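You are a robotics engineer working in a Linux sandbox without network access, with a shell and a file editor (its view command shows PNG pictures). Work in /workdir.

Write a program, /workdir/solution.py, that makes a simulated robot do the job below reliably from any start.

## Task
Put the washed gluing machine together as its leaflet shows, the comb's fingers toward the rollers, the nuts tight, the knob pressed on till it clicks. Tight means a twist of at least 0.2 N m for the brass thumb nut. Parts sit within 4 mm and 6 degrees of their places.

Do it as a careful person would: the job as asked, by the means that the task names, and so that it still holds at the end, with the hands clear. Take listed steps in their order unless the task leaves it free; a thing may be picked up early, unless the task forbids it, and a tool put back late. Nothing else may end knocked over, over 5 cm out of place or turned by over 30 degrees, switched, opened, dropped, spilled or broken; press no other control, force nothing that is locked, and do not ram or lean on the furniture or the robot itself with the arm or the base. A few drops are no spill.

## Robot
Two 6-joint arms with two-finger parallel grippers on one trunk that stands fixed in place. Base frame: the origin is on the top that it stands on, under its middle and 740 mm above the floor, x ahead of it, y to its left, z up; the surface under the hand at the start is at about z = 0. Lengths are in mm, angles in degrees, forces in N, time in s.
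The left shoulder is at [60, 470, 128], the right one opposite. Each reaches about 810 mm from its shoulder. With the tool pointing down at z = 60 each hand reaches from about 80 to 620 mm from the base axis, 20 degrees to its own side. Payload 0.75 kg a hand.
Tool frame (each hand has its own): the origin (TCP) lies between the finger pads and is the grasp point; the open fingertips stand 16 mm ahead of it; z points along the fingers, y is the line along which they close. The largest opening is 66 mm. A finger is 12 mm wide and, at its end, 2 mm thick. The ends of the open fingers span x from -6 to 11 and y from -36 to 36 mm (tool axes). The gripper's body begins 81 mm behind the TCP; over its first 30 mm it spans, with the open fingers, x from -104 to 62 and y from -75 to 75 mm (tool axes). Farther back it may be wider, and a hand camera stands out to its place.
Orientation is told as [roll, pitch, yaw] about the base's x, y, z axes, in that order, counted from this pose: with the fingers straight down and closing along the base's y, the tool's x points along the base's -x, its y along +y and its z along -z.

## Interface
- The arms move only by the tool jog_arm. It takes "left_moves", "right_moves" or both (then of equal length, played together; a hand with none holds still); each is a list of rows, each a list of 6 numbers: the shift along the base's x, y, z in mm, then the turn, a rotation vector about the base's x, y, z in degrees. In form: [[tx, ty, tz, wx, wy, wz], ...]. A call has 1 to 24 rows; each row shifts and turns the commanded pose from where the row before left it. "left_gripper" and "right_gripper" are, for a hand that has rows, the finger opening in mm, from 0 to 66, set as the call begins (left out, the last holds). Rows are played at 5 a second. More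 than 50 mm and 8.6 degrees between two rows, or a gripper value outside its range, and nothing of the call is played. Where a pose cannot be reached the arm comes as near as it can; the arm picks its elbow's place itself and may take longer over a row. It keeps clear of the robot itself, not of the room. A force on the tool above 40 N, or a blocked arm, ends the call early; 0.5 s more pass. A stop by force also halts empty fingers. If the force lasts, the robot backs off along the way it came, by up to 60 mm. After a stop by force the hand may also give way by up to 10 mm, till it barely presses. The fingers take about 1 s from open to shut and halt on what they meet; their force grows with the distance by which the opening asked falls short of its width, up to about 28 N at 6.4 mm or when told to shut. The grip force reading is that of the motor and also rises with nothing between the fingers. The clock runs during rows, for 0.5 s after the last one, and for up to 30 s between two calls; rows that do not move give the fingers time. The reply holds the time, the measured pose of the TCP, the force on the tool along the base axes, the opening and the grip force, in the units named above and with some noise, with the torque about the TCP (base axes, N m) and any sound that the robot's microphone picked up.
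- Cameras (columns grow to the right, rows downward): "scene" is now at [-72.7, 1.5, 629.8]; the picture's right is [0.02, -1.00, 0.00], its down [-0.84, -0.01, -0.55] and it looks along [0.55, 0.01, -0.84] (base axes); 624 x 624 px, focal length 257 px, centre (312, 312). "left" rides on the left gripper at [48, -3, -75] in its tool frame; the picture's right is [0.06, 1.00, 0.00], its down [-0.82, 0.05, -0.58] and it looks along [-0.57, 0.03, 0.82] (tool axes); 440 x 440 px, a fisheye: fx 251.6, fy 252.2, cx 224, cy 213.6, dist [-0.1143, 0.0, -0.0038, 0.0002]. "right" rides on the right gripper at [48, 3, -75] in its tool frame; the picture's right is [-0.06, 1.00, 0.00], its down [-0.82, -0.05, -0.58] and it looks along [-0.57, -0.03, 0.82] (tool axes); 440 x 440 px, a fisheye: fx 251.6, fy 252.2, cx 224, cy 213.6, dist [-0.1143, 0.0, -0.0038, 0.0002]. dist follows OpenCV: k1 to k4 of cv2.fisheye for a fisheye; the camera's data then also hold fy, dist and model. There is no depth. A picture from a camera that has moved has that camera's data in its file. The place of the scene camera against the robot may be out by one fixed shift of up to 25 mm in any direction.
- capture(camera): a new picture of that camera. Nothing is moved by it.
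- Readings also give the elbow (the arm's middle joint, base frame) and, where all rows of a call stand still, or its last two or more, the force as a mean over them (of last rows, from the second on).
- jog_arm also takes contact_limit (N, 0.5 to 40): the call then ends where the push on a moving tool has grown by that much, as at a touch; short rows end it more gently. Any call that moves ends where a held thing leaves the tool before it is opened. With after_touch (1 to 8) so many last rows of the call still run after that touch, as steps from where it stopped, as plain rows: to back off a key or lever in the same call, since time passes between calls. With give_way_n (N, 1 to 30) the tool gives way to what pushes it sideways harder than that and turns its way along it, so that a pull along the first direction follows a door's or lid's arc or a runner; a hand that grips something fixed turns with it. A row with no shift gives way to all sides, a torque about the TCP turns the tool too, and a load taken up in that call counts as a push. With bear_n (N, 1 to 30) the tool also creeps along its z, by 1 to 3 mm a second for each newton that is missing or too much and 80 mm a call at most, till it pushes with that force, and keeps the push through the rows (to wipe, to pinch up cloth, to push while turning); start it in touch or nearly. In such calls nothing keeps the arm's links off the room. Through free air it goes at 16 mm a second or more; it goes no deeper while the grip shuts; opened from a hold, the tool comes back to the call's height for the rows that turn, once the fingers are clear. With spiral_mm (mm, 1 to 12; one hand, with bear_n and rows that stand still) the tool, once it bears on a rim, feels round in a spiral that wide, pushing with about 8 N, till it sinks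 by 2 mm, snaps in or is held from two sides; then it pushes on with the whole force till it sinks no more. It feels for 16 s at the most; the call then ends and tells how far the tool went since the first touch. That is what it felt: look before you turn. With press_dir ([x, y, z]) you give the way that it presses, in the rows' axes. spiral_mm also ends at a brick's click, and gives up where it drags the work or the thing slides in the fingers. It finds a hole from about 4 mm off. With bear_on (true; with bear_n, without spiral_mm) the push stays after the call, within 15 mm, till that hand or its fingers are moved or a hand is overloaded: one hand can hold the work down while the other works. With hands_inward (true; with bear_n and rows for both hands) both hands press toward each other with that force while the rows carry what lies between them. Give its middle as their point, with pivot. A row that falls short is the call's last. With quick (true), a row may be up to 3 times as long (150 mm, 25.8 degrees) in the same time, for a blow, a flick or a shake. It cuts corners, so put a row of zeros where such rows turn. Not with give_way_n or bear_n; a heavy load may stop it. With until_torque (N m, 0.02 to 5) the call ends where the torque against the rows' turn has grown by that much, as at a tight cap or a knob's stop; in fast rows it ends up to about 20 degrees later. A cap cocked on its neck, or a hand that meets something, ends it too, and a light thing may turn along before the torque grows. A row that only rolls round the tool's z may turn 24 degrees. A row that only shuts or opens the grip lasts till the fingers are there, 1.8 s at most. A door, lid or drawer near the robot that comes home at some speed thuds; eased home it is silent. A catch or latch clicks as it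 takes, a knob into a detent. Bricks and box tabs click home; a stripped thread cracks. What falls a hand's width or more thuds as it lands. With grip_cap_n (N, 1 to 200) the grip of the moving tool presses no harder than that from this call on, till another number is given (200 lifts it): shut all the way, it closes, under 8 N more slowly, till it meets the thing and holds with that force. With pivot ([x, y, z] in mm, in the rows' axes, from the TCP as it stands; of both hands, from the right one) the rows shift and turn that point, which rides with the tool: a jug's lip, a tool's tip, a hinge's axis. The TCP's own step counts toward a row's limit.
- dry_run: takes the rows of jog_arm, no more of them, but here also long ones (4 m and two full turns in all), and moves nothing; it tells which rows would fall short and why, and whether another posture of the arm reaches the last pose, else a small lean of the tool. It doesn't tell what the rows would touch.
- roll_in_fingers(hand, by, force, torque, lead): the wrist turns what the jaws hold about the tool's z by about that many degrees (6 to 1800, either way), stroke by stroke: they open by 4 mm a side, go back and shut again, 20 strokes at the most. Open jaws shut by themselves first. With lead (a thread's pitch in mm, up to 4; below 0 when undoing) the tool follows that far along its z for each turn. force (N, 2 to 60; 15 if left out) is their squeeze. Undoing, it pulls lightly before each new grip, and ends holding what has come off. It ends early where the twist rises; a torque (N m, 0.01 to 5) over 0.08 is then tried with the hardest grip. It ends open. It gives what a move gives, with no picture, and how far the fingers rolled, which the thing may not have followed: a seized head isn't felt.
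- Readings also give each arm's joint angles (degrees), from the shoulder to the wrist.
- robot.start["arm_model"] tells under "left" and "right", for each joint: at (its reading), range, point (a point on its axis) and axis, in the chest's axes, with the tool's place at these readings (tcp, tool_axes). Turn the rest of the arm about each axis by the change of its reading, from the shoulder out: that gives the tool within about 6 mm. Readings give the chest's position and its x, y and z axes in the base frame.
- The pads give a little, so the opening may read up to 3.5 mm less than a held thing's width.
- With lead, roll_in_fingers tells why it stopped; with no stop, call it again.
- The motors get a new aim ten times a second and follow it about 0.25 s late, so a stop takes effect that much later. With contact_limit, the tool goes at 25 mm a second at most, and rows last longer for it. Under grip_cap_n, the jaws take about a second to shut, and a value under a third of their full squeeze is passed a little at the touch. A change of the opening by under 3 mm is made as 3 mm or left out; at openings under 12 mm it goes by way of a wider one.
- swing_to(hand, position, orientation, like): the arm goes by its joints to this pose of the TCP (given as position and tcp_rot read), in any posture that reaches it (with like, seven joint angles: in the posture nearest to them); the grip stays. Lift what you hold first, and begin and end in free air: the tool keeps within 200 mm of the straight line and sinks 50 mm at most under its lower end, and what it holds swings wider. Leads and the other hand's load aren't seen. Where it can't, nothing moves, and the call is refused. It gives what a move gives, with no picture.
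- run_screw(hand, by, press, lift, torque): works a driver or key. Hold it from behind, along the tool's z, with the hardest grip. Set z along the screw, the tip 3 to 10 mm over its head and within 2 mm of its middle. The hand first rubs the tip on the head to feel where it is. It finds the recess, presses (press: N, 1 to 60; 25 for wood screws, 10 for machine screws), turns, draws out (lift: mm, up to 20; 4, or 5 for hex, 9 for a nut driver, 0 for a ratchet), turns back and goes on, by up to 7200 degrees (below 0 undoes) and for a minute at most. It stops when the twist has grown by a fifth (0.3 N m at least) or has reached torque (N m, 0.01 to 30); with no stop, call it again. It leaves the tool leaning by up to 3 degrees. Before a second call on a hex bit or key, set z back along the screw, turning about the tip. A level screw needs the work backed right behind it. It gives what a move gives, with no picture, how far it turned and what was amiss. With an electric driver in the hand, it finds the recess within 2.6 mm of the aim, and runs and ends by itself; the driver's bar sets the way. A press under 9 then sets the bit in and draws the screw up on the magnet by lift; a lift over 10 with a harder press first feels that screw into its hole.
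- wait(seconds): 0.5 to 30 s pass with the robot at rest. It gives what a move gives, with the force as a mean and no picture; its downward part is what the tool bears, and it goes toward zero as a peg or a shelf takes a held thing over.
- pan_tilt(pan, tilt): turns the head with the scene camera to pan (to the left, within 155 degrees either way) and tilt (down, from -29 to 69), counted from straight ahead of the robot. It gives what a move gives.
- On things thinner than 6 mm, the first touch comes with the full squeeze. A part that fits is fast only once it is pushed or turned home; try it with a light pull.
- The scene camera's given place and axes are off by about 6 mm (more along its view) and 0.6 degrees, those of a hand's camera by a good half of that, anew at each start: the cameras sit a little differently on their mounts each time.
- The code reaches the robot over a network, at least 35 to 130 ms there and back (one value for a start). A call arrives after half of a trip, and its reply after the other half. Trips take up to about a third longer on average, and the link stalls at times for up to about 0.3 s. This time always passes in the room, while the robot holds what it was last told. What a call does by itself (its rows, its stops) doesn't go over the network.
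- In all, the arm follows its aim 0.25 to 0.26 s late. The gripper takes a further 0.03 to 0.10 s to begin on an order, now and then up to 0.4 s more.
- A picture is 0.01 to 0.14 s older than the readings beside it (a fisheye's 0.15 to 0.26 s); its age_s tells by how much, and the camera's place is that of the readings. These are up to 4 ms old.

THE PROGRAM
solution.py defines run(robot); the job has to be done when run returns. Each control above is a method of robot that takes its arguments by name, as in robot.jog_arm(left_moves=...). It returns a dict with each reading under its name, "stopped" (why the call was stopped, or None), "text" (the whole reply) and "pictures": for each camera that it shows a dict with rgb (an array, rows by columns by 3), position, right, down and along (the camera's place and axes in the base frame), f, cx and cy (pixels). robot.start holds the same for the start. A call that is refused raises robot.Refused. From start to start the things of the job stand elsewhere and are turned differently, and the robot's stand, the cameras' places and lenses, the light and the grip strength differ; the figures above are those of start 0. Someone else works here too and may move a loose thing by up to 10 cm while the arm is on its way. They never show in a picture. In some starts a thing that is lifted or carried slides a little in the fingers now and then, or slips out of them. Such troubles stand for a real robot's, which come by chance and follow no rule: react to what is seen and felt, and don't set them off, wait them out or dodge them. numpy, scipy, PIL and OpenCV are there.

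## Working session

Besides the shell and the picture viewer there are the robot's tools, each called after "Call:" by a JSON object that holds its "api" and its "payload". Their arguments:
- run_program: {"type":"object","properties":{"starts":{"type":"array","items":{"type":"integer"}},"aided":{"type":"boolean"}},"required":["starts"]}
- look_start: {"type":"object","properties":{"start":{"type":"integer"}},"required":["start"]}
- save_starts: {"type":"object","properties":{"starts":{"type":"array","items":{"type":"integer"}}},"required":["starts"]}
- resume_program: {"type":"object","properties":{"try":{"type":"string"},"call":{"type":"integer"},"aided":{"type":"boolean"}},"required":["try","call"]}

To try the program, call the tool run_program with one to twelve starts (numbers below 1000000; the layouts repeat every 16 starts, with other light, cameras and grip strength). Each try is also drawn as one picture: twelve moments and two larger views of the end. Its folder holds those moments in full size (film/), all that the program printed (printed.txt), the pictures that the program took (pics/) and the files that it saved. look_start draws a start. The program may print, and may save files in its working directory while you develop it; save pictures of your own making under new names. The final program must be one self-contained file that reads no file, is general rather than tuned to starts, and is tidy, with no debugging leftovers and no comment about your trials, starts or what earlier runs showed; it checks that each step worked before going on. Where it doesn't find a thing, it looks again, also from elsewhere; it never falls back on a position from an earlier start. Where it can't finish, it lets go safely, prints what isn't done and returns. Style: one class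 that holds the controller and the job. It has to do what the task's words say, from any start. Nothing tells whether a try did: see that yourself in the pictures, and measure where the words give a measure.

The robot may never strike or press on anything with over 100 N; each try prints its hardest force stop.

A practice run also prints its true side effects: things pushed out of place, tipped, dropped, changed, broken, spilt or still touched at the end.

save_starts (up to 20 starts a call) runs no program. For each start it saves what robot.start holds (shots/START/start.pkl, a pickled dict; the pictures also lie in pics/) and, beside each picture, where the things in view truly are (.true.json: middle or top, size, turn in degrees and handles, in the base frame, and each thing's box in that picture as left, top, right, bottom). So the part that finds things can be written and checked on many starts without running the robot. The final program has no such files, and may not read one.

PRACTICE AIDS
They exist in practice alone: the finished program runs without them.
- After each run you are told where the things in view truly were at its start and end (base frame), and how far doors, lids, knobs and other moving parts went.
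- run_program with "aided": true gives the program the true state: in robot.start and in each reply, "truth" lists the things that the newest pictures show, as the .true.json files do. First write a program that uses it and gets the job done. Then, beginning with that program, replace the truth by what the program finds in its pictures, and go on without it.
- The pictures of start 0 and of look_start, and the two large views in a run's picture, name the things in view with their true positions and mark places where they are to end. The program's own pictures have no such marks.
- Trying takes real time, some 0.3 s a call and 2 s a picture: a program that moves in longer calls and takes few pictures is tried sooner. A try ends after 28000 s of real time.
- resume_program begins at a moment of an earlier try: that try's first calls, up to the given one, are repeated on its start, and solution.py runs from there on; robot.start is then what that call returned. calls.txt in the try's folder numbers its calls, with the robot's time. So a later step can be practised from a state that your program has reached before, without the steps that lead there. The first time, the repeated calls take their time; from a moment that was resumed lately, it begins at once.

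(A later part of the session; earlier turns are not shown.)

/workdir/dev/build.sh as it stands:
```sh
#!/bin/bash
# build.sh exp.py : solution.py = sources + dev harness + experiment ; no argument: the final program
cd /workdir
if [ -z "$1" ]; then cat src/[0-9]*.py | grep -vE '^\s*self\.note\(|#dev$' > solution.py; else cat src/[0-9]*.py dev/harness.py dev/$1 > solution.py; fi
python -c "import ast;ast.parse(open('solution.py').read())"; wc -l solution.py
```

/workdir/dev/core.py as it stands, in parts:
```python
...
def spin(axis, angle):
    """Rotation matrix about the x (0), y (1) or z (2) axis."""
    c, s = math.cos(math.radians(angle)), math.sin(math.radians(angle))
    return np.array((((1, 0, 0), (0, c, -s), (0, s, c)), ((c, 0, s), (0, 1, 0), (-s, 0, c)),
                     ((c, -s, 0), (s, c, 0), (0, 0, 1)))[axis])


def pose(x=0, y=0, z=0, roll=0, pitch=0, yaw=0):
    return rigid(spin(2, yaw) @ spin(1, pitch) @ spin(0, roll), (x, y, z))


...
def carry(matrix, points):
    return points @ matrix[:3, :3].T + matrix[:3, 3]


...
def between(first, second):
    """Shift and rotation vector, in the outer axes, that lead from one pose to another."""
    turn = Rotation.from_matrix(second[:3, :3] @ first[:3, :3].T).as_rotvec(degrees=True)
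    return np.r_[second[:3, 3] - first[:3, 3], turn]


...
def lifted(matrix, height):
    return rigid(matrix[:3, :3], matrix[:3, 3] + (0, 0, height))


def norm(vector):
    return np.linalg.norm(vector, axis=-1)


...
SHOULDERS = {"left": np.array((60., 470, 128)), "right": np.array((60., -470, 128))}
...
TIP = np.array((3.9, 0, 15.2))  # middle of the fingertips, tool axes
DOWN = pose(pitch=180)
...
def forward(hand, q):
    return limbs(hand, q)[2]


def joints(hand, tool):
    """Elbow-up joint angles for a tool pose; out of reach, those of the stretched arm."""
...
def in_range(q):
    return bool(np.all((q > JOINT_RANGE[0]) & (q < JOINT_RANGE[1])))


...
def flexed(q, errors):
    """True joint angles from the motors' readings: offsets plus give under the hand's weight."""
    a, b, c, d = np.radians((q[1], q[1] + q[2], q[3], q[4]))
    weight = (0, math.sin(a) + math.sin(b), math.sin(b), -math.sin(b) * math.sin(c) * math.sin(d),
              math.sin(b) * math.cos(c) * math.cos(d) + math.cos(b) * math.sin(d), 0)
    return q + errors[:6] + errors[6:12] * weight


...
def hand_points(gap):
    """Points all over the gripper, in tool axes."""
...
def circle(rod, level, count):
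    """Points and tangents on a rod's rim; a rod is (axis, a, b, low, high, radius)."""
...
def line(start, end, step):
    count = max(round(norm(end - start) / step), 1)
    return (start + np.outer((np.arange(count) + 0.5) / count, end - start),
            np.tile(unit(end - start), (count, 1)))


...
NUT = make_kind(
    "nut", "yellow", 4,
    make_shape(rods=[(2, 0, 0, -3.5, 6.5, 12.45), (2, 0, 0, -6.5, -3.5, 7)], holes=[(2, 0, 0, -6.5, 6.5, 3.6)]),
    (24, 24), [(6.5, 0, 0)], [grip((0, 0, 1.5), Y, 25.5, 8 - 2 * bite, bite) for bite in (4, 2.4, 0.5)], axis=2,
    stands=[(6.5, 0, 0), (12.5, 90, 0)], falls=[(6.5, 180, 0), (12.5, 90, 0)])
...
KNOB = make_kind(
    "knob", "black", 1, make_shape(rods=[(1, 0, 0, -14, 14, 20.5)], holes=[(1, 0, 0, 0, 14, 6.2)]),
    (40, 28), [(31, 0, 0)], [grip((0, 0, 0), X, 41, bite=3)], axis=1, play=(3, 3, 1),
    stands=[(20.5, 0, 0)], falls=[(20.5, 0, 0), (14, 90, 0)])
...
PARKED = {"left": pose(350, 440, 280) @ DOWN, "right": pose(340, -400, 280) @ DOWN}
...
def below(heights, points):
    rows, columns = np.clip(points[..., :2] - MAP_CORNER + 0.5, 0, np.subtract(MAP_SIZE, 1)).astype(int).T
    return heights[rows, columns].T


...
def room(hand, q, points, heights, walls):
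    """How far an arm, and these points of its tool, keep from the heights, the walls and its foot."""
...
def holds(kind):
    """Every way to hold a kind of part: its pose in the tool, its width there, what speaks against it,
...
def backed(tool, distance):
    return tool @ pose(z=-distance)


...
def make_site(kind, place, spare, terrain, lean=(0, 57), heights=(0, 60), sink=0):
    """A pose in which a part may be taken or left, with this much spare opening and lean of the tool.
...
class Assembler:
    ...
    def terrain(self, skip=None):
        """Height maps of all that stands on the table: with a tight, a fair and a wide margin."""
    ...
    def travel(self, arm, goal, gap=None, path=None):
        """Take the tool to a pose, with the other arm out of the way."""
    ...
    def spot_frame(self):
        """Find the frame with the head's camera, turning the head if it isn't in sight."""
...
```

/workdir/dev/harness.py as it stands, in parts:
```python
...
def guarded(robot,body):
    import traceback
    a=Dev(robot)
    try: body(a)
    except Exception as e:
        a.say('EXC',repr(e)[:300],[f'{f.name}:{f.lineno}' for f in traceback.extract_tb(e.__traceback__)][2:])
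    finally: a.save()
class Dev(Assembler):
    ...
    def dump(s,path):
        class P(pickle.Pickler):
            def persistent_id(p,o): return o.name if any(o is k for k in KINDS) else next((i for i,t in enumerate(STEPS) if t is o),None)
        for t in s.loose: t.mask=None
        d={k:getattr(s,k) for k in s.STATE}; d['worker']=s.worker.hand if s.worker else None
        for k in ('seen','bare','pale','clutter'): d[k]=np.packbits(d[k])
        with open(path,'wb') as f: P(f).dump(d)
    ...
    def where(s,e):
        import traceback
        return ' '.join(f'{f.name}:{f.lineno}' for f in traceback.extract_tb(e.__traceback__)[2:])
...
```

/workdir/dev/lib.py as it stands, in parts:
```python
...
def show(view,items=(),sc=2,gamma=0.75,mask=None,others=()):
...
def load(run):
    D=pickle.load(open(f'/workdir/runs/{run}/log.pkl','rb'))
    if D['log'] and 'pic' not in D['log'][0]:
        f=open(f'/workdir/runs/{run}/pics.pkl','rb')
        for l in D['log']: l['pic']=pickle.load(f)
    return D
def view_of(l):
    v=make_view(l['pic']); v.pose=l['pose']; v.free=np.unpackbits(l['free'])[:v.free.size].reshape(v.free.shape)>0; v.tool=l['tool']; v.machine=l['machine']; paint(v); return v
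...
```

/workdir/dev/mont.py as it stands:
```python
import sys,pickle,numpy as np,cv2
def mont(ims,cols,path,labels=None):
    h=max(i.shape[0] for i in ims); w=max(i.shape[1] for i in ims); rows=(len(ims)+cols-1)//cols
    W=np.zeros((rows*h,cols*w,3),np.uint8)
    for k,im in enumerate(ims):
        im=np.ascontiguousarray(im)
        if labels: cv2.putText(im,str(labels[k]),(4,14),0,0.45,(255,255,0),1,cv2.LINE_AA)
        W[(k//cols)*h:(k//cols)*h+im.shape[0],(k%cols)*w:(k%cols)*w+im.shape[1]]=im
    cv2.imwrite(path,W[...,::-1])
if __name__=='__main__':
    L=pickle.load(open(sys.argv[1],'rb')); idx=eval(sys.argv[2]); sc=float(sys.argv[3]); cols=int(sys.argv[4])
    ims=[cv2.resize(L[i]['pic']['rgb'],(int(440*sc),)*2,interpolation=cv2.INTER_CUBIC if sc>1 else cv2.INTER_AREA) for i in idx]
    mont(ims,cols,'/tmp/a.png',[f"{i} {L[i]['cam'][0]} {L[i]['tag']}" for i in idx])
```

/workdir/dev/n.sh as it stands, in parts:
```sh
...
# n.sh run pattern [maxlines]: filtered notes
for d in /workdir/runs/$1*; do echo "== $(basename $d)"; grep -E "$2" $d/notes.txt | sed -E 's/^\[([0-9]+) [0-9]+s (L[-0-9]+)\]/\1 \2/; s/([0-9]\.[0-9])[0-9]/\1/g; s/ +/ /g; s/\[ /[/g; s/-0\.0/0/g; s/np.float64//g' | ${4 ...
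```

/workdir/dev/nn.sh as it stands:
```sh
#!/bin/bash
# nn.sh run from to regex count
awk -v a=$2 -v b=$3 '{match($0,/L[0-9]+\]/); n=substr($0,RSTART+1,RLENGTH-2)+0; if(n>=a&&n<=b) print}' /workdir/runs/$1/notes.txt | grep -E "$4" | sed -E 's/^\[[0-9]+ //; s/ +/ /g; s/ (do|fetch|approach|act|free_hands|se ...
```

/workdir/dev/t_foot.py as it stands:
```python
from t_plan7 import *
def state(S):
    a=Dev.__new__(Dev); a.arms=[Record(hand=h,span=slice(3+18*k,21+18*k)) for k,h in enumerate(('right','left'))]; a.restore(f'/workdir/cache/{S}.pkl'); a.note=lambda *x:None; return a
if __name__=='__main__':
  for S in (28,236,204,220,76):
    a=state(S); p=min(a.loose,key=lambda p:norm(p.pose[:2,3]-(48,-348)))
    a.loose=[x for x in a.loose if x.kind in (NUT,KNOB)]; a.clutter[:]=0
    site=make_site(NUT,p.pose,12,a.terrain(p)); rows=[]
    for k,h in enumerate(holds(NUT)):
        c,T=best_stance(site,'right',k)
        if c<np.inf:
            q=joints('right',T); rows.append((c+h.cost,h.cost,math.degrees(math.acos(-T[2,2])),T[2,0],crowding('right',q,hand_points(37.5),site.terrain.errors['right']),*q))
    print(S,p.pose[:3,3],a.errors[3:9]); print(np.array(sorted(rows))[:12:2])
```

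View /tmp/a.png

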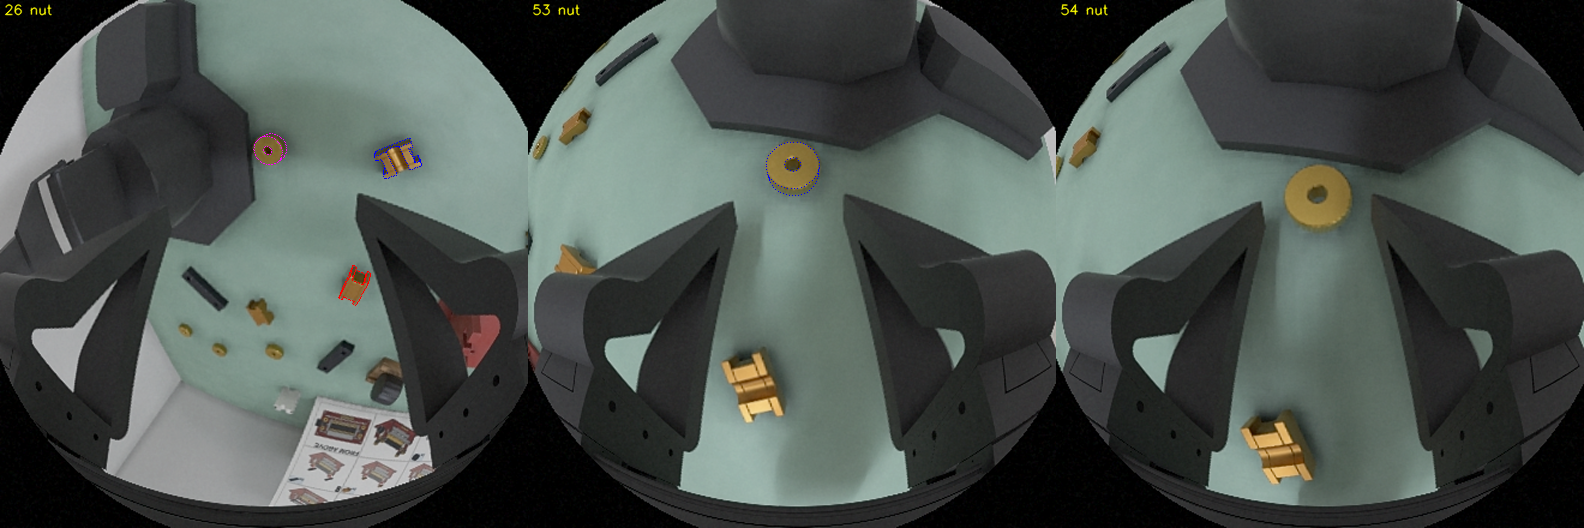

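```bash
cd /workdir/dev; for r in ../runs/0[45]*_start{12,28,76,204,220,236}; do [ -f $r/notes.txt ] && { echo $r; grep -A9 -E "PLAN nut .*\[ *4[0-9]\.[0-9]+ +-34" $r/notes.txt | grep -E "PLAN|TEXT|SETB|hold|miss" | cut -c1-200 | head -7; }; done 2>/dev/null; cat > t_tmp.py <<'E'
from t_foot import *
for S in (28,236):
    a=state(S); p=min(a.loose,key=lambda p:norm(p.pose[:2,3]-(48,-348)))
    a.loose=[x for x in a.loose if x.kind in (NUT,KNOB)]; a.clutter[:]=0
    site=make_site(NUT,p.pose,12,a.terrain(p)); t=site.terrain; pts=hand_points(37.5); rows=[]
    for k,h in enumerate(holds(NUT)):
        best=None
        for T in site.tools[k]:
            q=joints('right',T)
            if not in_range(q): continue
            read=carry(lifted(forward('right',2*q-flexed(q,t.errors['right'])),-3),pts)
            sp=np.maximum(norm(read[:,:2]-(60,-470))-118,read[:,2]-76).min()
            P=carry(T,pts); true=np.maximum(norm(P[:,:2]-(60,-470))-118,P[:,2]-76).min()
            r=(h.cost,math.degrees(math.asin(T[2,0])),sp,true,room('right',q,pts,t.tight,t.walls),P[:,2].min(),below(t.walls,P).min(),*q)
            if best is None or sp>best[2]: best=r
        if best: rows.append(best)
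    print(np.unique(np.array(rows).round(1),axis=0)[::1][:26]); break
E
python t_tmp.py
```

```text
../runs/041_start12
[462 993s L133] PLAN nut right 30.38 False [  49.08 -347.40    6.51] tool z [-0.00 -0.31 -0.95] x [ 0.00 -0.95  0.31]
[468 1010s L135] miss [-0.75 -0.25 -0.63  0.08  0.19  0.29]
[471 1014s L136] hold 0.36 67 [-2.81 -0.05  1.69 -0.03 -0.98 -0.01] frame 0.78 45
[473 1021s L136] SETBACK the nut was let fall fetch:1659 set_down:1611 travel:1351 follow:1236 play:2113
../runs/051_start28
../runs/052_start28
[124 447s L52] PLAN nut right 53.34 False [  47.61 -346.92    6.52] tool z [ 0.18 -0.68 -0.71] x [ 0.18 -0.68  0.71]
[131 492s L54] miss [ 0.35  0.20 -1.27  0.13  0.36  0.59]
[133 494s L54] TEXT [-0.14 -6.22 -2.60 -0.08  9.08 -0.49] ["right hand out of reach, approached as far as the arm can: row 3 (row 3: the arm would meet the robot's body; short by 3.0 mm and 0.0 degree
[133 494s L54] SETBACK the right arm was halted: it would meet the robot's body fetch:1777 take:1673 grab:1653 shift:1335 trace:1330 play:2224 play:1295
[134 495s L54] TEXT [-0.00 -3.68 -0.76  0.02  4.34 -0.17] ["right hand out of reach, approached as far as the arm can: row 1 (row 1: the arm would meet the robot's body; short by 10.0 mm and 0.0 degre
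../runs/040_start76
[768 1441s L175] PLAN nut right 24.86 False [  48.65 -348.05    6.55] tool z [-0.00 -0.31 -0.95] x [ 0.00 -0.95  0.31]
[774 1456s L177] miss [-1.00  0.58 -0.21  0.35  0.41  0.16]
[777 1459s L178] hold 0.41 73 [-1.47 -0.36  1.15 -0.02  6.84 -0.01] frame 0.73 56
[780 1468s L179] hold 0.37 69 [ 0.61 -0.00 -0.39  0.11  2.24  0.02] frame 0.75 119
../runs/044_start204
../runs/045_start220
[1008 1856s L232] PLAN nut right 27.88 False [  48.39 -348.16    6.20] tool z [-0.00 -0.45 -0.89] x [ 0.00 -0.89  0.45]
[1014 1869s L234] miss [-0.55 -0.33 -0.63 -0.11  0.08  0.38]
[1017 1872s L235] hold 0.33 50 [0.00 0.00 0.00 0.00 0.00 0.00] frame 0.01 3
[1017 1872s L235] SETBACK the nut is not seen in the fingers do:2070 fetch:1751 take:1657 grab:1639
[1019 1874s L236] hold 0.32 50 [0.00 0.00 0.00 0.00 0.00 0.00] frame 0.01 3
../runs/050_start236
[872 1653s L204] PLAN nut right 64.36 False [  48.31 -347.49    6.48] tool z [ 0.00 -0.71 -0.71] x [-0.00 -0.71  0.71]
[879 1669s L206] miss [ 0.35 -0.55  0.40 -0.70 -0.48 -0.15]
[882 1673s L207] hold 0.29 68 [0.00 0.00 0.00 0.00 0.00 0.00] frame 0.00 0
[882 1673s L207] SETBACK the nut is not seen in the fingers do:2077 fetch:1758 take:1664 grab:1646
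[884 1675s L208] hold 0.29 68 [0.00 0.00 0.00 0.00 0.00 0.00] frame 0.00 0
../runs/051_start236
../runs/052_start236
[[   0.00  -54.00  -24.90  -26.50   -1.00   -1.00  181.10   47.50   22.00  136.30   27.00   72.90 -168.00]
 [   0.00  -45.10  -17.60  -14.40   -0.70   -0.70  195.40  125.60   18.00  132.60  -17.90   72.60  167.70]
 [   0.00  -36.00  -15.60  -15.30   -0.20   -0.20  213.80   70.30   10.50  135.70   15.70   67.80 -165.10]
 [   0.00  -27.00  -13.10  -11.30  -12.20    0.40  195.50   80.20    4.40  137.70   10.00   63.80 -166.30]
 [   0.00  -18.00   -9.60  -11.20  -32.70    1.30  211.00  104.00   -2.90  141.40   -5.80   59.00  167.70]
 [   0.00   -9.00  -17.30  -18.10  -48.20    2.30  212.00  100.60  -11.30  146.10   -3.80   53.80  163.10]
 [   0.00    9.00  -10.10   -7.30  -12.80    3.30  199.90   97.70  -10.40  145.50   -1.50   53.80   -6.40]
 [   0.00   18.00   -5.20   -5.60    1.20    3.20  180.90   98.90   -1.80  140.50   -2.20   59.20   -4.60]
 [   0.00   27.00   -5.50   -5.80    3.20    3.20  165.10   99.80    6.40  135.60   -2.70   64.90   -3.50]
 [   0.00   36.00   -5.50   -5.80    3.30    3.30  148.70  100.30   14.30  130.90   -2.90   70.80   -2.80]
 [   0.00   45.00   -5.30   -5.50    3.60    3.60  123.30  100.80   21.90  126.40   -3.10   76.70   -2.20]
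 [   0.00   54.00   -4.80   -5.10  -14.80  -14.80  102.30  101.10   29.30  122.10   -3.20   82.50   -1.80]
 [   3.20  -54.00  -24.30  -25.90   -0.00   -0.00  180.10   47.30   21.90  136.10   26.80   73.20 -167.90]
 [   3.20  -45.10  -16.90  -13.60    0.40    0.40  194.60  125.70   17.90  132.40  -17.70   73.00  167.70]
 [   3.20  -36.00  -14.80  -14.50    1.10    1.10  212.80   70.20   10.40  135.50   15.60   68.20 -165.10]
 [   3.20  -27.00  -12.40  -10.60  -11.70    1.90  195.50   80.10    4.20  137.50    9.90   64.30 -166.30]
 [   3.20  -18.00   -9.10  -10.70  -32.30    2.80  210.80  104.00   -3.10  141.20   -5.70   59.50  167.70]
 [   3.20   -9.00  -16.30  -17.90  -48.10    3.90  212.00  100.60  -11.60  145.90   -3.70   54.30  163.00]
 [   3.20    9.00   -8.50   -7.10  -12.50    4.90  199.90   97.70  -10.70  145.30   -1.50   54.30   -6.40]
 [   3.20   18.00   -4.70   -5.10    1.70    4.70  179.90   98.90   -2.00  140.30   -2.20   59.70   -4.60]
 [   3.20   27.00   -4.70   -5.10    4.60    4.60  164.10   99.80    6.20  135.40   -2.70   65.30   -3.50]
 [   3.20   36.00   -4.50   -4.80    4.60    4.60  147.50  100.40   14.20  130.60   -2.90   71.10   -2.80]
 [   3.20   45.00   -4.10   -4.40    4.70    4.70  121.30  100.80   21.90  126.10   -3.10   77.00   -2.20]
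 [   3.20   54.00   -3.60   -3.80  -13.80  -13.80  101.30  101.10   29.30  121.90   -3.20   82.80   -1.90]
 [   7.00  -54.00  -23.60  -25.20    1.10    1.10  178.90   47.10   21.70  135.80   26.60   73.60 -167.70]
 [   7.00  -45.10  -15.90  -12.70    1.80    1.80  193.80  125.80   17.70  132.10  -17.60   73.40  167.60]]
```

```bash
cd /workdir/dev; cat > t_tmp.py <<'E'
from lib import *
ims=[];lab=[]
for run,i in (('045_start220',235),('045_start220',237),('050_start236',207),('040_start76',178),('041_start12',136),('051_start236',98)):
    D=load(run); l=D['log'][i]; v=view_of(l)
    for items in ([],[(NUT.shape,l['tool']@l.get('grasp',l['held'][1]))]):
        sc=3; im=show(v,items,sc); ims.append(im[130*sc:260*sc,160*sc:290*sc]); lab.append(f'{run} {i}')
mont(ims,4,'/tmp/a.png',lab)
E
python t_tmp.py; sed -n '/^def fit_edges/,/^def [a-eg-z]/p' ../src/30_vision.py
```

```text
def fit_edges(view, shape, guess, doubt, others=(), reaches=(6, 4, 2.5), start=None):
    """Refine a shape's world pose, given with this covariance, on the edges in the picture."""
    fit = Record(pose=guess if start is None else start, score=0, length=0)
    stiffness, turn = np.linalg.inv(doubt), view.pose[:3, :3]
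    for reach in reaches:
        points, tangents = in_sight(view, shape, fit.pose, others)
        if len(points) < 8:
            return Record(pose=guess, score=0, length=0)
        found, size, slopes, scale = edge_peaks(
            view, carry(inverse(view.pose), points), tangents @ turn, reach)
        slopes = slopes @ turn.T
        slopes = np.c_[slopes, np.radians(np.cross(points - fit.pose[:3, 3], slopes))]
        weight = np.minimum(scale * shape.step / 2.5, 1)
        step, fit.information, hits = solve_edges(
            found, size ** 2 / (size ** 2 + 64), slopes, weight / 2, stiffness,
            between(guess, fit.pose), reach)
        fit.pose, fit.length = moved(fit.pose, step), weight.sum()
        fit.score = hits @ weight / fit.length
    return fit


def fit_fingers(view, mount, gap):
    """The camera's true pose in the tool, from the outline of the open, empty fingers."""
    corners = ((8.67, 0, 15.2), (-0.96, 0, 15.2), (-20.4, 5.4, -38), (8.67, 2.1, 15.2), (16.9, 20.2, -26))
    a, b, c, d, e = np.array(corners) + (0, gap / 2, 0)
    points, tangents = map(np.vstack, zip(line(a, b, 1.2), line(b, c, 2), line(e, d, 1.6)))
    points = np.vstack((points, points * (1, -1, 1)))
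    tangents = np.vstack((tangents, tangents * (-1, 1, -1)))
    stiffness, tool = np.linalg.inv(spread((5, 5, 5, 0.1, 0.1, 0.1))), inverse(mount)
    for reach in (24, 14, 8, 4, 2.5):
        seen = carry(tool, points)
        found, size, slopes, _ = edge_peaks(view, seen, tangents @ tool[:3, :3].T, reach)
        size = np.maximum(size, 0)
        step, _, _ = solve_edges(
            found, size ** 2 / (size ** 2 + 225), np.c_[slopes, np.radians(np.cross(seen, slopes))],
            1, stiffness, between(np.eye(4), tool @ mount), reach)
        tool = twist(step) @ tool
    return inverse(tool)


def blobs(mask, least):Traceback (most recent call last):
  File "/workdir/dev/t_tmp.py", line 4, in <module>
    D=load(run); l=D['log'][i]; v=view_of(l)
  File "/workdir/dev/lib.py", line 24, in load
    f=open(f'/workdir/runs/{run}/pics.pkl','rb')
FileNotFoundError: [Errno 2] No such file or directory: '/workdir/runs/045_start220/pics.pkl'
```

View /tmp/a.png

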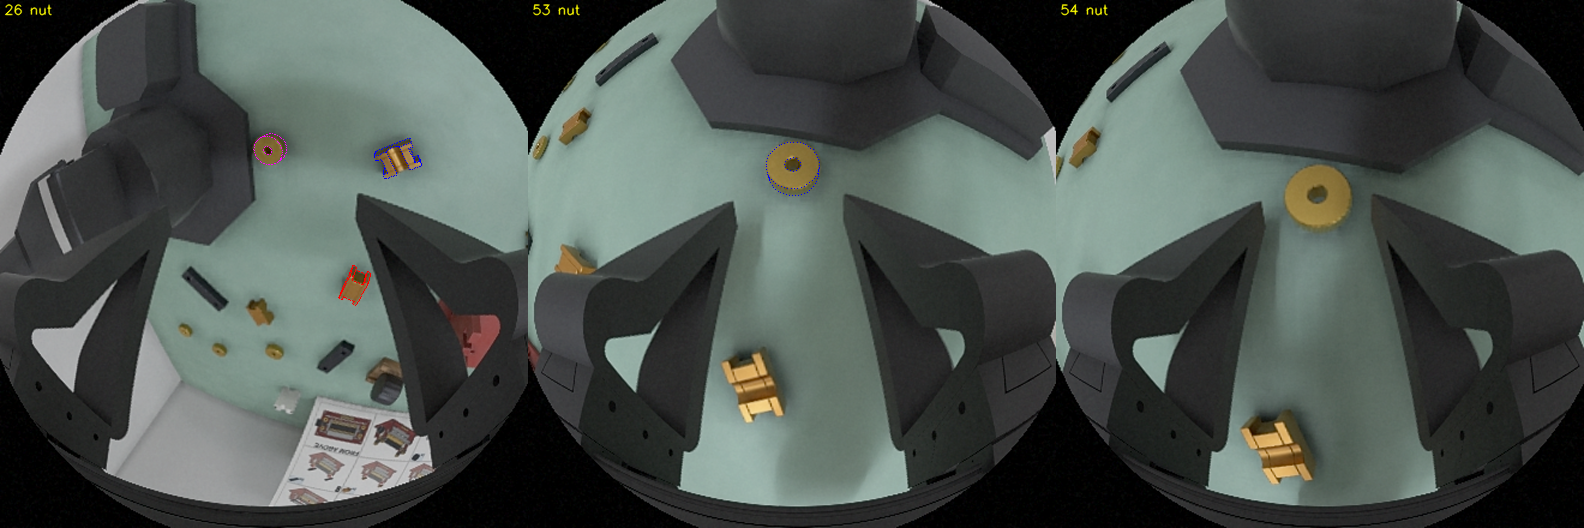

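```bash
cd /workdir/dev; df -h /workdir | tail -1; ls ../runs/*/pics.pkl | tr '\n' ' '; cat > t_tmp.py <<'E'
from lib import *
import os
ims=[];lab=[]
for run,i in (('050_start236',206),('050_start236',207),('050_start236',209),('051_start236',98)):
    D=load(run); l=D['log'][i]; v=view_of(l)
    for items in ([],[(NUT.shape,l['tool']@l.get('grasp',l['held'][1]))] if l['held'] else []):
        sc=3; im=show(v,items,sc); ims.append(im[130*sc:260*sc,160*sc:290*sc]); lab.append(f'{run} {i}')
mont(ims,4,'/tmp/a.png',lab)
E
python t_tmp.py; ./nn.sh 045_start220 232 242 . 30 150
```

```text
/dev/vda        252G  9.9G   72G  13% /
../runs/011_start17/pics.pkl ../runs/011_start18/pics.pkl ../runs/011_start19/pics.pkl ../runs/011_start20/pics.pkl ../runs/011_start22/pics.pkl ../runs/011_start23/pics.pkl ../runs/011_start24/pics.pkl ../runs/011_start26/pics.pkl ../runs/011_start27/pics.pkl ../runs/011_start28/pics.pkl ../runs/011_start29/pics.pkl ../runs/014_start19/pics.pkl ../runs/014_start22/pics.pkl ../runs/014_start23/pics.pkl ../runs/014_start28/pics.pkl ../runs/018_start19/pics.pkl ../runs/018_start22/pics.pkl ../runs/018_start23/pics.pkl ../runs/018_start28/pics.pkl ../runs/019_start19/pics.pkl ../runs/019_start22/pics.pkl ../runs/019_start28/pics.pkl ../runs/020_start19/pics.pkl ../runs/020_start22/pics.pkl ../runs/020_start28/pics.pkl ../runs/021_start19/pics.pkl ../runs/021_start22/pics.pkl ../runs/021_start28/pics.pkl ../runs/023_start19/pics.pkl ../runs/024_start19/pics.pkl ../runs/025_start19/pics.pkl ../runs/026_start19/pics.pkl ../runs/027_start19/pics.pkl ../runs/028_start19/pics.pkl ../runs/029_start19/pics.pkl ../runs/031_start19/pics.pkl ../runs/032_start19/pics.pkl ../runs/033_start19/pics.pkl ../runs/035_start19/pics.pkl ../runs/037_start61/pics.pkl ../runs/038_start58/pics.pkl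 ../runs/039_start58/pics.pkl ../runs/047_start15/pics.pkl ../runs/049_start1007/pics.pkl ../runs/049_start200/pics.pkl ../runs/049_start203/pics.pkl ../runs/049_start216/pics.pkl ../runs/049_start219/pics.pkl ../runs/049_start222/pics.pkl ../runs/049_start223/pics.pkl ../runs/049_start228/pics.pkl ../runs/049_start229/pics.pkl ../runs/050_start230/pics.pkl ../runs/050_start231/pics.pkl ../runs/050_start233/pics.pkl ../runs/050_start234/pics.pkl ../runs/050_start236/pics.pkl ../runs/050_start237/pics.pkl ../runs/050_start240/pics.pkl ../runs/050_start241/pics.pkl ../runs/050_start242/pics.pkl ../runs/051_start203/pics.pkl ../runs/051_start22/pics.pkl ../runs/051_start23/pics.pkl ../runs/051_start236/pics.pkl ../runs/051_start26/pics.pkl ../runs/051_start28/pics.pkl ../runs/052_start203/pics.pkl ../runs/052_start22/pics.pkl ../runs/052_start23/pics.pkl ../runs/052_start236/pics.pkl ../runs/052_start26/pics.pkl ../runs/052_start28/pics.pkl 1843s L232] line_up 3 [-0.28 -0.69 0.57] [-0.15 -0.17 -0.33]
1848s L232] IDLE 7 0.1
1852s L232] TWIST 0.39 [-0.30 0.09 0.22 0.33 0.47]
1856s L232] DONE 16 call 1008 wall 1822
1856s L232] ===== 16 nut
1856s L232] PLAN nut right 27.88 False [ 48.39 -348.16 6.20] tool z [-0.00 -0.45 -0.89] x [ 0.00 -0.89 0.45]
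1862s L233] scan [array([ 0.33, 0.70, 0.95, -0.29, 0.04, 0.00])]
1862s L233] refit 0.75 [-0.01 0.04 0.51 -0.27 -0.01 0.01]
1867s L233] line_up 1 [0.09 0.32 1.17] [ 0.12 -0.08 0.34]
1867s L234] refit 0.75 [ 0.07 0.00 -0.72 0.05 0.05 -0.01]
1869s L234] miss [-0.55 -0.33 -0.63 -0.11 0.08 0.38]
1870s L234] gap 24.6 31.4
1872s L235] hold 0.33 50 [0.00 0.00 0.00 0.00 0.00 0.00] frame 0.01 3
1872s L235] SETBACK the nut is not seen in the fingers
1874s L236] hold 0.32 50 [0.00 0.00 0.00 0.00 0.00 0.00] frame 0.01 3
1876s L237] hold 0.30 50 [0.00 0.00 0.00 0.00 0.00 0.00] frame 0.00 0
1880s L237] set [ 1.24 2.55 -0.31 0.40 -0.10 -0.14]
1890s L239] ===== 16 nut
1890s L239] PLAN nut right 27.26 False [ 48.13 -334.56 6.52] tool z [ 0.32 -0.32 -0.89] x [ 0.63 -0.63 0.46]
1900s L240] scan [array([ 0.44, -0.13, -1.35, -0.08, -0.11, -0.00])]
1900s L240] refit 0.93 [ 0.04 -0.04 -0.58 -0.04 -0.07 0.00]
1906s L240] line_up 1 [ 0.58 -1.03 -0.40] [-0.60 -0.18 0.50]
1906s L241] refit 0.91 [-0.09 0.28 -0.06 -0.00 -0.00 0.00]
1907s L241] miss [-0.18 -0.07 0.00 0.03 -0.57 0.22]
1909s L241] gap 24.3 31.1
1911s L242] hold 0.81 49 [-0.20 -0.01 -0.55 -0.01 0.02 -0.00] frame 0.59 59
```

View /tmp/a.png

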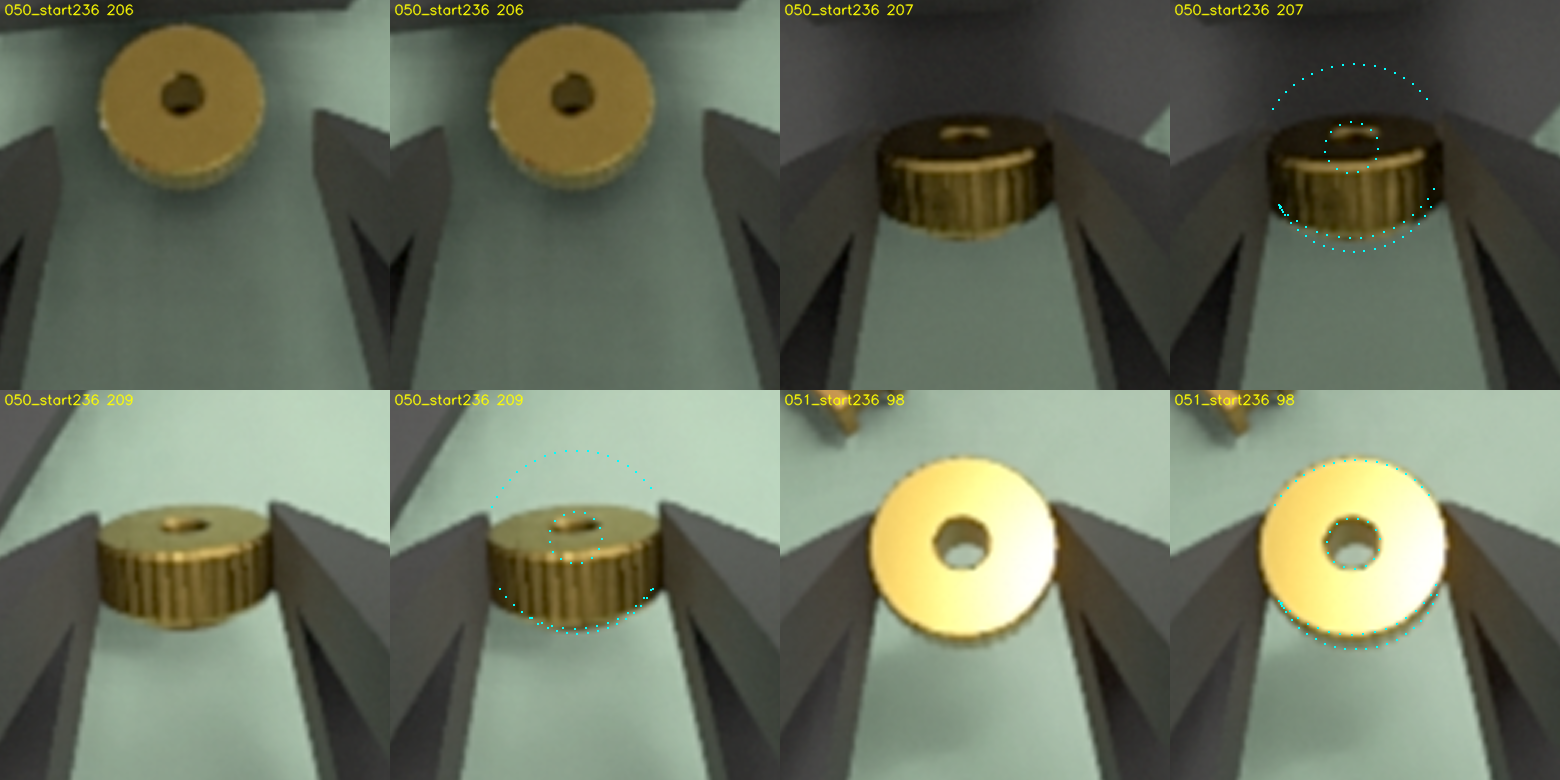

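```bash
cd /workdir/dev; cat > t_tmp.py <<'E'
from lib import *
import os
for run,i in (('045_start220',235),('040_start76',178),('041_start12',136),('050_start236',207),('052_start28',54)):
    D=pickle.load(open(f'/workdir/runs/{run}/log.pkl','rb')); l=D['log'][i]
    P=carry(forward('right',l['motors']),hand_points(round(l['gap']))); r=norm(P[:,:2]-(60,-470)); low=P[:,2]<P[:,2].min()+70
    k=np.where(low,r,1e9).argmin(); Q=carry(l['tool'],hand_points(round(l['gap'])))
    print(run,'read r',r[k].round(1),P[k],'true',Q[k],l['motors'])
E
python t_tmp.py; ls -t *.py | head -20; grep -n -i "dry_run" *.py | head
```

```text
045_start220 read r 109.3 [  59.13 -360.71   62.33] true [  63.51 -360.08   62.95] [ 92.25  -2.98 131.19   2.65  80.03   3.52]
040_start76 read r 108.8 [  58.51 -361.18   60.32] true [  63.10 -360.01   61.56] [ 93.50 -11.38 135.20   2.17  75.34   4.62]
041_start12 read r 109.0 [  58.50 -361.03   60.70] true [  63.36 -360.17   61.43] [ 92.99 -11.44 135.14   2.41  75.40   4.93]
050_start236 read r 110.6 [  58.99 -359.37   65.66] true [  63.60 -358.91   66.28] [ 91.59  13.18 123.79   3.02  89.85   2.69]
052_start28 read r 126.4 [  24.58 -348.68   22.66] true [  29.07 -347.64   23.11] [101.06  21.16 123.31  -1.88  80.58   0.56]
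core.py
t_tmp.py
t_foot.py
e_flip.py
t_e.py
t_hub.py
t_stat3.py
t_stat2.py
t_stat.py
t_plan7.py
t_dry3.py
t_dry2.py
e_dry.py
t_off.py
t_dry.py
t10.py
t9.py
t8.py
t7.py
p6.py
e_dry.py:20:        try: txt=a.robot.dry_run(**{arm.hand+'_moves':rows})['text']
```

```bash
cd /workdir/dev; cat e_dry.py; cat t_dry3.py; ls ../runs | grep -E "^04[78]"; cat e_res.py
```

```text
def body(a):
    rng=np.random.default_rng(2); out=[]
    a.spot_frame()
    for arm in a.arms: a.travel(arm,PARKED[arm.hand],40); arm.parked=True
    t=time.time()
    while len(out)<6000 and time.time()-t<1800:
        arm=a.arms[len(out)%2]; mode=len(out)//2%4; S=SHOULDERS[arm.hand]; side=-np.sign(S[1])
        z=rng.uniform(4,40) if rng.random()<0.6 else rng.uniform(40,260)
        if mode<2: p=np.r_[rng.uniform(-30,200),rng.uniform(-180,180),z]
        elif mode==2: p=np.r_[rng.uniform(-30,600),rng.uniform(-600,600),z]
        else: p=S*(1,1,0)+spin(2,side*rng.uniform(-50,135))@X*rng.uniform(115,220)+z*Z
        tl=rng.uniform(0,1)**0.7*57; az=rng.uniform(0,360)
        T=twist(np.r_[0,0,0,spin(2,az)@X*tl])@pose(yaw=rng.uniform(0,360))@DOWN
        T[:3,3]=p-T[:3,:3]@TIP
        q=joints(arm.hand,T); P=carry(T,hand_points(40))
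        if not in_range(q) or P[:,2].min()<0 or norm(P[:,:2]-S[:2]).min()<80 or norm(P[:,:2]).min()<28: continue
        up=joints(arm.hand,lifted(T,150))
        qs=np.vstack([np.linspace(arm.aim,up,6),np.linspace(up,q,4)[1:]]) if in_range(up) else np.linspace(arm.aim,q,9)
        rows=[between(forward(arm.hand,x),forward(arm.hand,y)).tolist() for x,y in zip(qs,qs[1:])]
        try: txt=a.robot.dry_run(**{arm.hand+'_moves':rows})['text']
        except a.robot.Refused as e: txt='REF '+str(e)
        out.append((arm.hand,mode,q,txt))
    pickle.dump(out,open('dry.pkl','wb')); print(len(out),time.time()-t)
def run(robot): guarded(robot,body)
from lib import *
import re
out=pickle.load(open('/workdir/runs/048_start8/dry.pkl','rb')); B,F,foot,mast,fore=pickle.load(open('/tmp/dry.pkl','rb'))
walls=wall_distance(np.zeros(MAP_SIZE,bool),np.zeros(MAP_SIZE,bool),pose(300)); H=hand_points(40); flat=np.full(MAP_SIZE,-500.)
R=np.array([room(h,q,H,flat,walls) for h,m,q,t in out]); body=np.array([norm(carry(forward(h,q),HAND_BODY)[:,:2]).min() for h,m,q,t in out])
print([(lo,int((m:=(foot>3)&(R>=lo)&(R<lo+5)).sum()),int(B[m].sum()),int(B[m&(body>58)].sum())) for lo in range(-5,50,5)])
for i in np.flatnonzero(B&(foot>3)&(R>1.5)&(body>58)):
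    h,m,q,t=out[i]; P=carry(forward(h,q),H); print(h,q.round(),carry(forward(h,q),TIP).round(),int(R[i]),int(body[i]),P[below(walls,P).argmin()].round(),re.findall(r'by ([\d.]+) mm',t))
P=np.vstack([carry(forward(h,q),H[::3]) for (h,m,q,t),f,d in zip(out,F,mast) if f and d<90])
for lo,hi in ((0,30),(30,60),(60,100),(100,150),(150,200),(200,300),(300,450)):
    Pm=P[(P[:,2]>=lo)&(P[:,2]<hi)]; a=np.abs(np.degrees(np.arctan2(Pm[:,1],Pm[:,0])))
    print(lo,[int(norm(Pm[m][:,:2]).min()) if (m:=(a>=b)&(a<b+20)).any() else 0 for b in range(0,180,20)])
047_start15
048_start8
def body(a):
    src,k=open('/workdir/dev/resume.txt').read().split()[:2]; last=int(open('/workdir/dev/resume.txt').read().split()[2])
    a.restore(f'/workdir/runs/{src}/ck{k}.pkl',arms=True); a.first=int(k); a.last_step=last
    for arm in a.arms: arm.parked=False
    undone=a.assemble()
    a.say('undone',undone,'wall',int(time.time()-a.w0))
def run(robot): guarded(robot,body)
```

```bash
cd /workdir/dev; cat > e_dry2.py <<'E'
def body(a):
    rng=np.random.default_rng(3); out=[]
    a.spot_frame()
    for arm in a.arms: a.travel(arm,PARKED[arm.hand],24); arm.parked=True
    t=time.time()
    while len(out)<6000 and time.time()-t<1200:
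        arm=a.arms[len(out)%4==3]; S=SHOULDERS[arm.hand]; side=-np.sign(S[1])
        az=side*(rng.uniform(-50,130) if rng.random()<0.6 else rng.uniform(80,115))
        p=S*(1,1,0)+spin(2,az)@X*rng.uniform(104,130)+rng.uniform(3,90)*Z
        T=pose(yaw=az+rng.uniform(-30,30))@pose(pitch=rng.uniform(15,48))@DOWN
        T[:3,3]=p-T[:3,:3]@TIP
        q=joints(arm.hand,T); P=carry(T,hand_points(24))
        if not in_range(q) or P[:,2].min()<0 or norm(P[:,:2]-S[:2]).min()<80: continue
        up=joints(arm.hand,backed(T,120))
        if not in_range(up): continue
        qs=np.vstack([np.linspace(arm.aim,up,6),np.linspace(up,q,4)[1:]])
        rows=[between(forward(arm.hand,x),forward(arm.hand,y)).tolist() for x,y in zip(qs,qs[1:])]
        try: txt=a.robot.dry_run(**{arm.hand+'_moves':rows})['text']
        except a.robot.Refused as e: txt='REF '+str(e)
        out.append((arm.hand,0,q,txt))
    pickle.dump(out,open('dry.pkl','wb')); print(len(out),time.time()-t)
def run(robot): guarded(robot,body)
E
./build.sh e_dry2.py
```

```text
2253 solution.py
```

Call:
{"api": "run_program", "payload": {"starts": [28], "aided": true}}

```text
start 28: the program ran to its end; ended at 304 s after 6002 calls; force stops 0; side effects: none; picture: runs/053_start28/film.png
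truly, at the start (base frame, mm): 
truly, at the end (base frame, mm): 
6000 559.3149645328522
```

```bash
cd /workdir/dev; cat > t_dry4.py <<'E'
from lib import *
import re,collections
out=pickle.load(open('/workdir/runs/053_start28/dry.pkl','rb'))
print(collections.Counter(re.sub(r'[\d.]+','N',t)[:110] for h,m,q,t in out).most_common(4))
H=hand_points(24); im=np.full((1000,1500,3),255,np.uint8)
for h,m,q,t in out:
    S=SHOULDERS[h]; P=carry(forward(h,q),H); P=P[P[:,2]<P[:,2].min()+25]; r=norm(P[:,:2]-S[:2]); p=P[r.argmin()]; c=carry(forward(h,q),TIP)-S
    az=math.degrees(math.atan2(c[1]*-np.sign(S[1]),c[0])); bad="robot's body" in t
    band=int(np.clip(p[2]//25,0,3))
    cv2.circle(im,(int((az+55)*8),int(band*250+(135-r.min())*6)),2,(255,0,0) if bad else (0,160,0) if h=='right' else (0,0,255),-1)
for b in range(4):
    for r in (100,110,120): cv2.line(im,(0,b*250+(135-r)*6),(1500,b*250+(135-r)*6),(0,0,0),1); cv2.putText(im,f'{r} z{b*25}',(0,b*250+(135-r)*6),0,.5,(0,0,0))
for az in range(-45,131,45): cv2.line(im,((az+55)*8,0),((az+55)*8,1000),(150,150,150),1)
cv2.imwrite('/tmp/a.png',im[...,::-1])
E
python t_dry4.py
```

```text
[('every row is in reach', 3203), ("right hand would fall short: row N (row N: the arm would meet the robot's body; short by N mm and N degrees; n", 2096), ("left hand would fall short: row N (row N: the arm would meet the robot's body; short by N mm and N degrees; no", 690), ("right hand would fall short: row N (row N: the arm would meet the robot's body; short by N mm and N degrees; a", 9)]
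```

View /tmp/a.png

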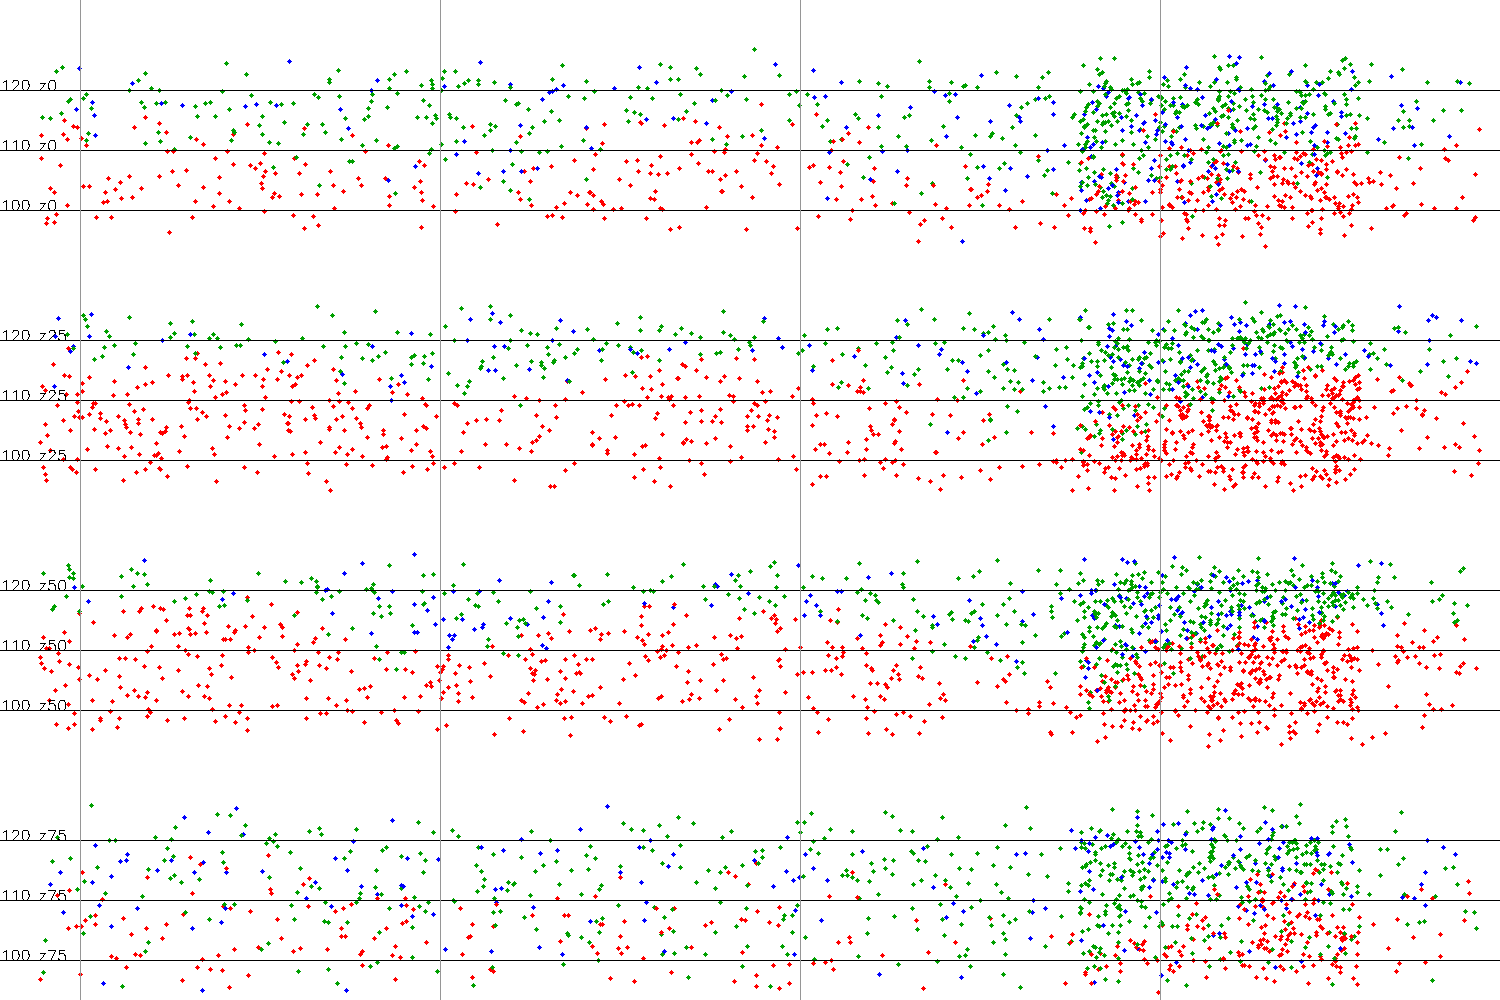

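```bash
cd /workdir/dev; cat > t_dry5.py <<'E'
from lib import *
data=[]
for run,gap in (('053_start28',24),('048_start8',40)):
    H=hand_points(gap)
    for h,m,q,t in pickle.load(open(f'/workdir/runs/{run}/dry.pkl','rb')):
        P=carry(forward(h,q),H); r=np.min([norm(P[:,:2]-S[:2]) for S in SHOULDERS.values()],0)
        k=(r<135)&(P[:,2]<130)
        if k.any() and ("robot's body" in t or 'every row' in t) and r.min()>85:
            prof=np.full(130,200.); np.minimum.at(prof,P[k,2].astype(int).clip(0),r[k]); data.append((prof,"robot's body" in t))
R=np.array([d[0] for d in data]); B=np.array([d[1] for d in data]); z=np.arange(130)+.5
print(len(B),B.sum())
def rep(name,sp): print(name,[(lo,int((m:=(sp>=lo)&(sp<lo+2)).sum()),round(B[m].mean(),2)) for lo in range(-14,8,2)])
rep('now',np.maximum(R-118,z-76).min(1))
best=[]
for z0 in range(25,60,3):
  for rho in range(30,110,5):
    d=(np.hypot(np.maximum(R-(118-rho),0),z-z0)-rho).min(1); thr=np.quantile(d[B],0.99)
    best.append(((d[~B]<thr).sum(),z0,rho,thr))
best.sort(); print(best[:5]); n,z0,rho,thr=best[0]
rep('torus',(np.hypot(np.maximum(R-(118-rho),0),z-z0)-rho).min(1))
E
python t_dry5.py | sed 's/np.float64//g; s/np.int64//g'
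```

```text
6205 2559
now [(-14, 313, (0.82)), (-12, 359, (0.81)), (-10, 364, (0.75)), (-8, 438, (0.62)), (-6, 491, (0.54)), (-4, 527, (0.33)), (-2, 532, (0.23)), (0, 560, (0.11)), (2, 506, (0.07)), (4, 391, (0.06)), (6, 275, (0.03))]
[((1434), 52, 75, (1.306744819621955)), ((1436), 49, 80, (1.261917682267349)), ((1442), 52, 80, (1.101267635007425)), ((1443), 49, 70, (1.8659219357420547)), ((1450), 49, 75, (1.5652302911414224))]
torus [(-14, 270, (0.95)), (-12, 326, (0.89)), (-10, 439, (0.85)), (-8, 488, (0.72)), (-6, 512, (0.63)), (-4, 523, (0.41)), (-2, 499, (0.26)), (0, 534, (0.11)), (2, 530, (0.03)), (4, 422, (0.0)), (6, 349, (0.0))]
```

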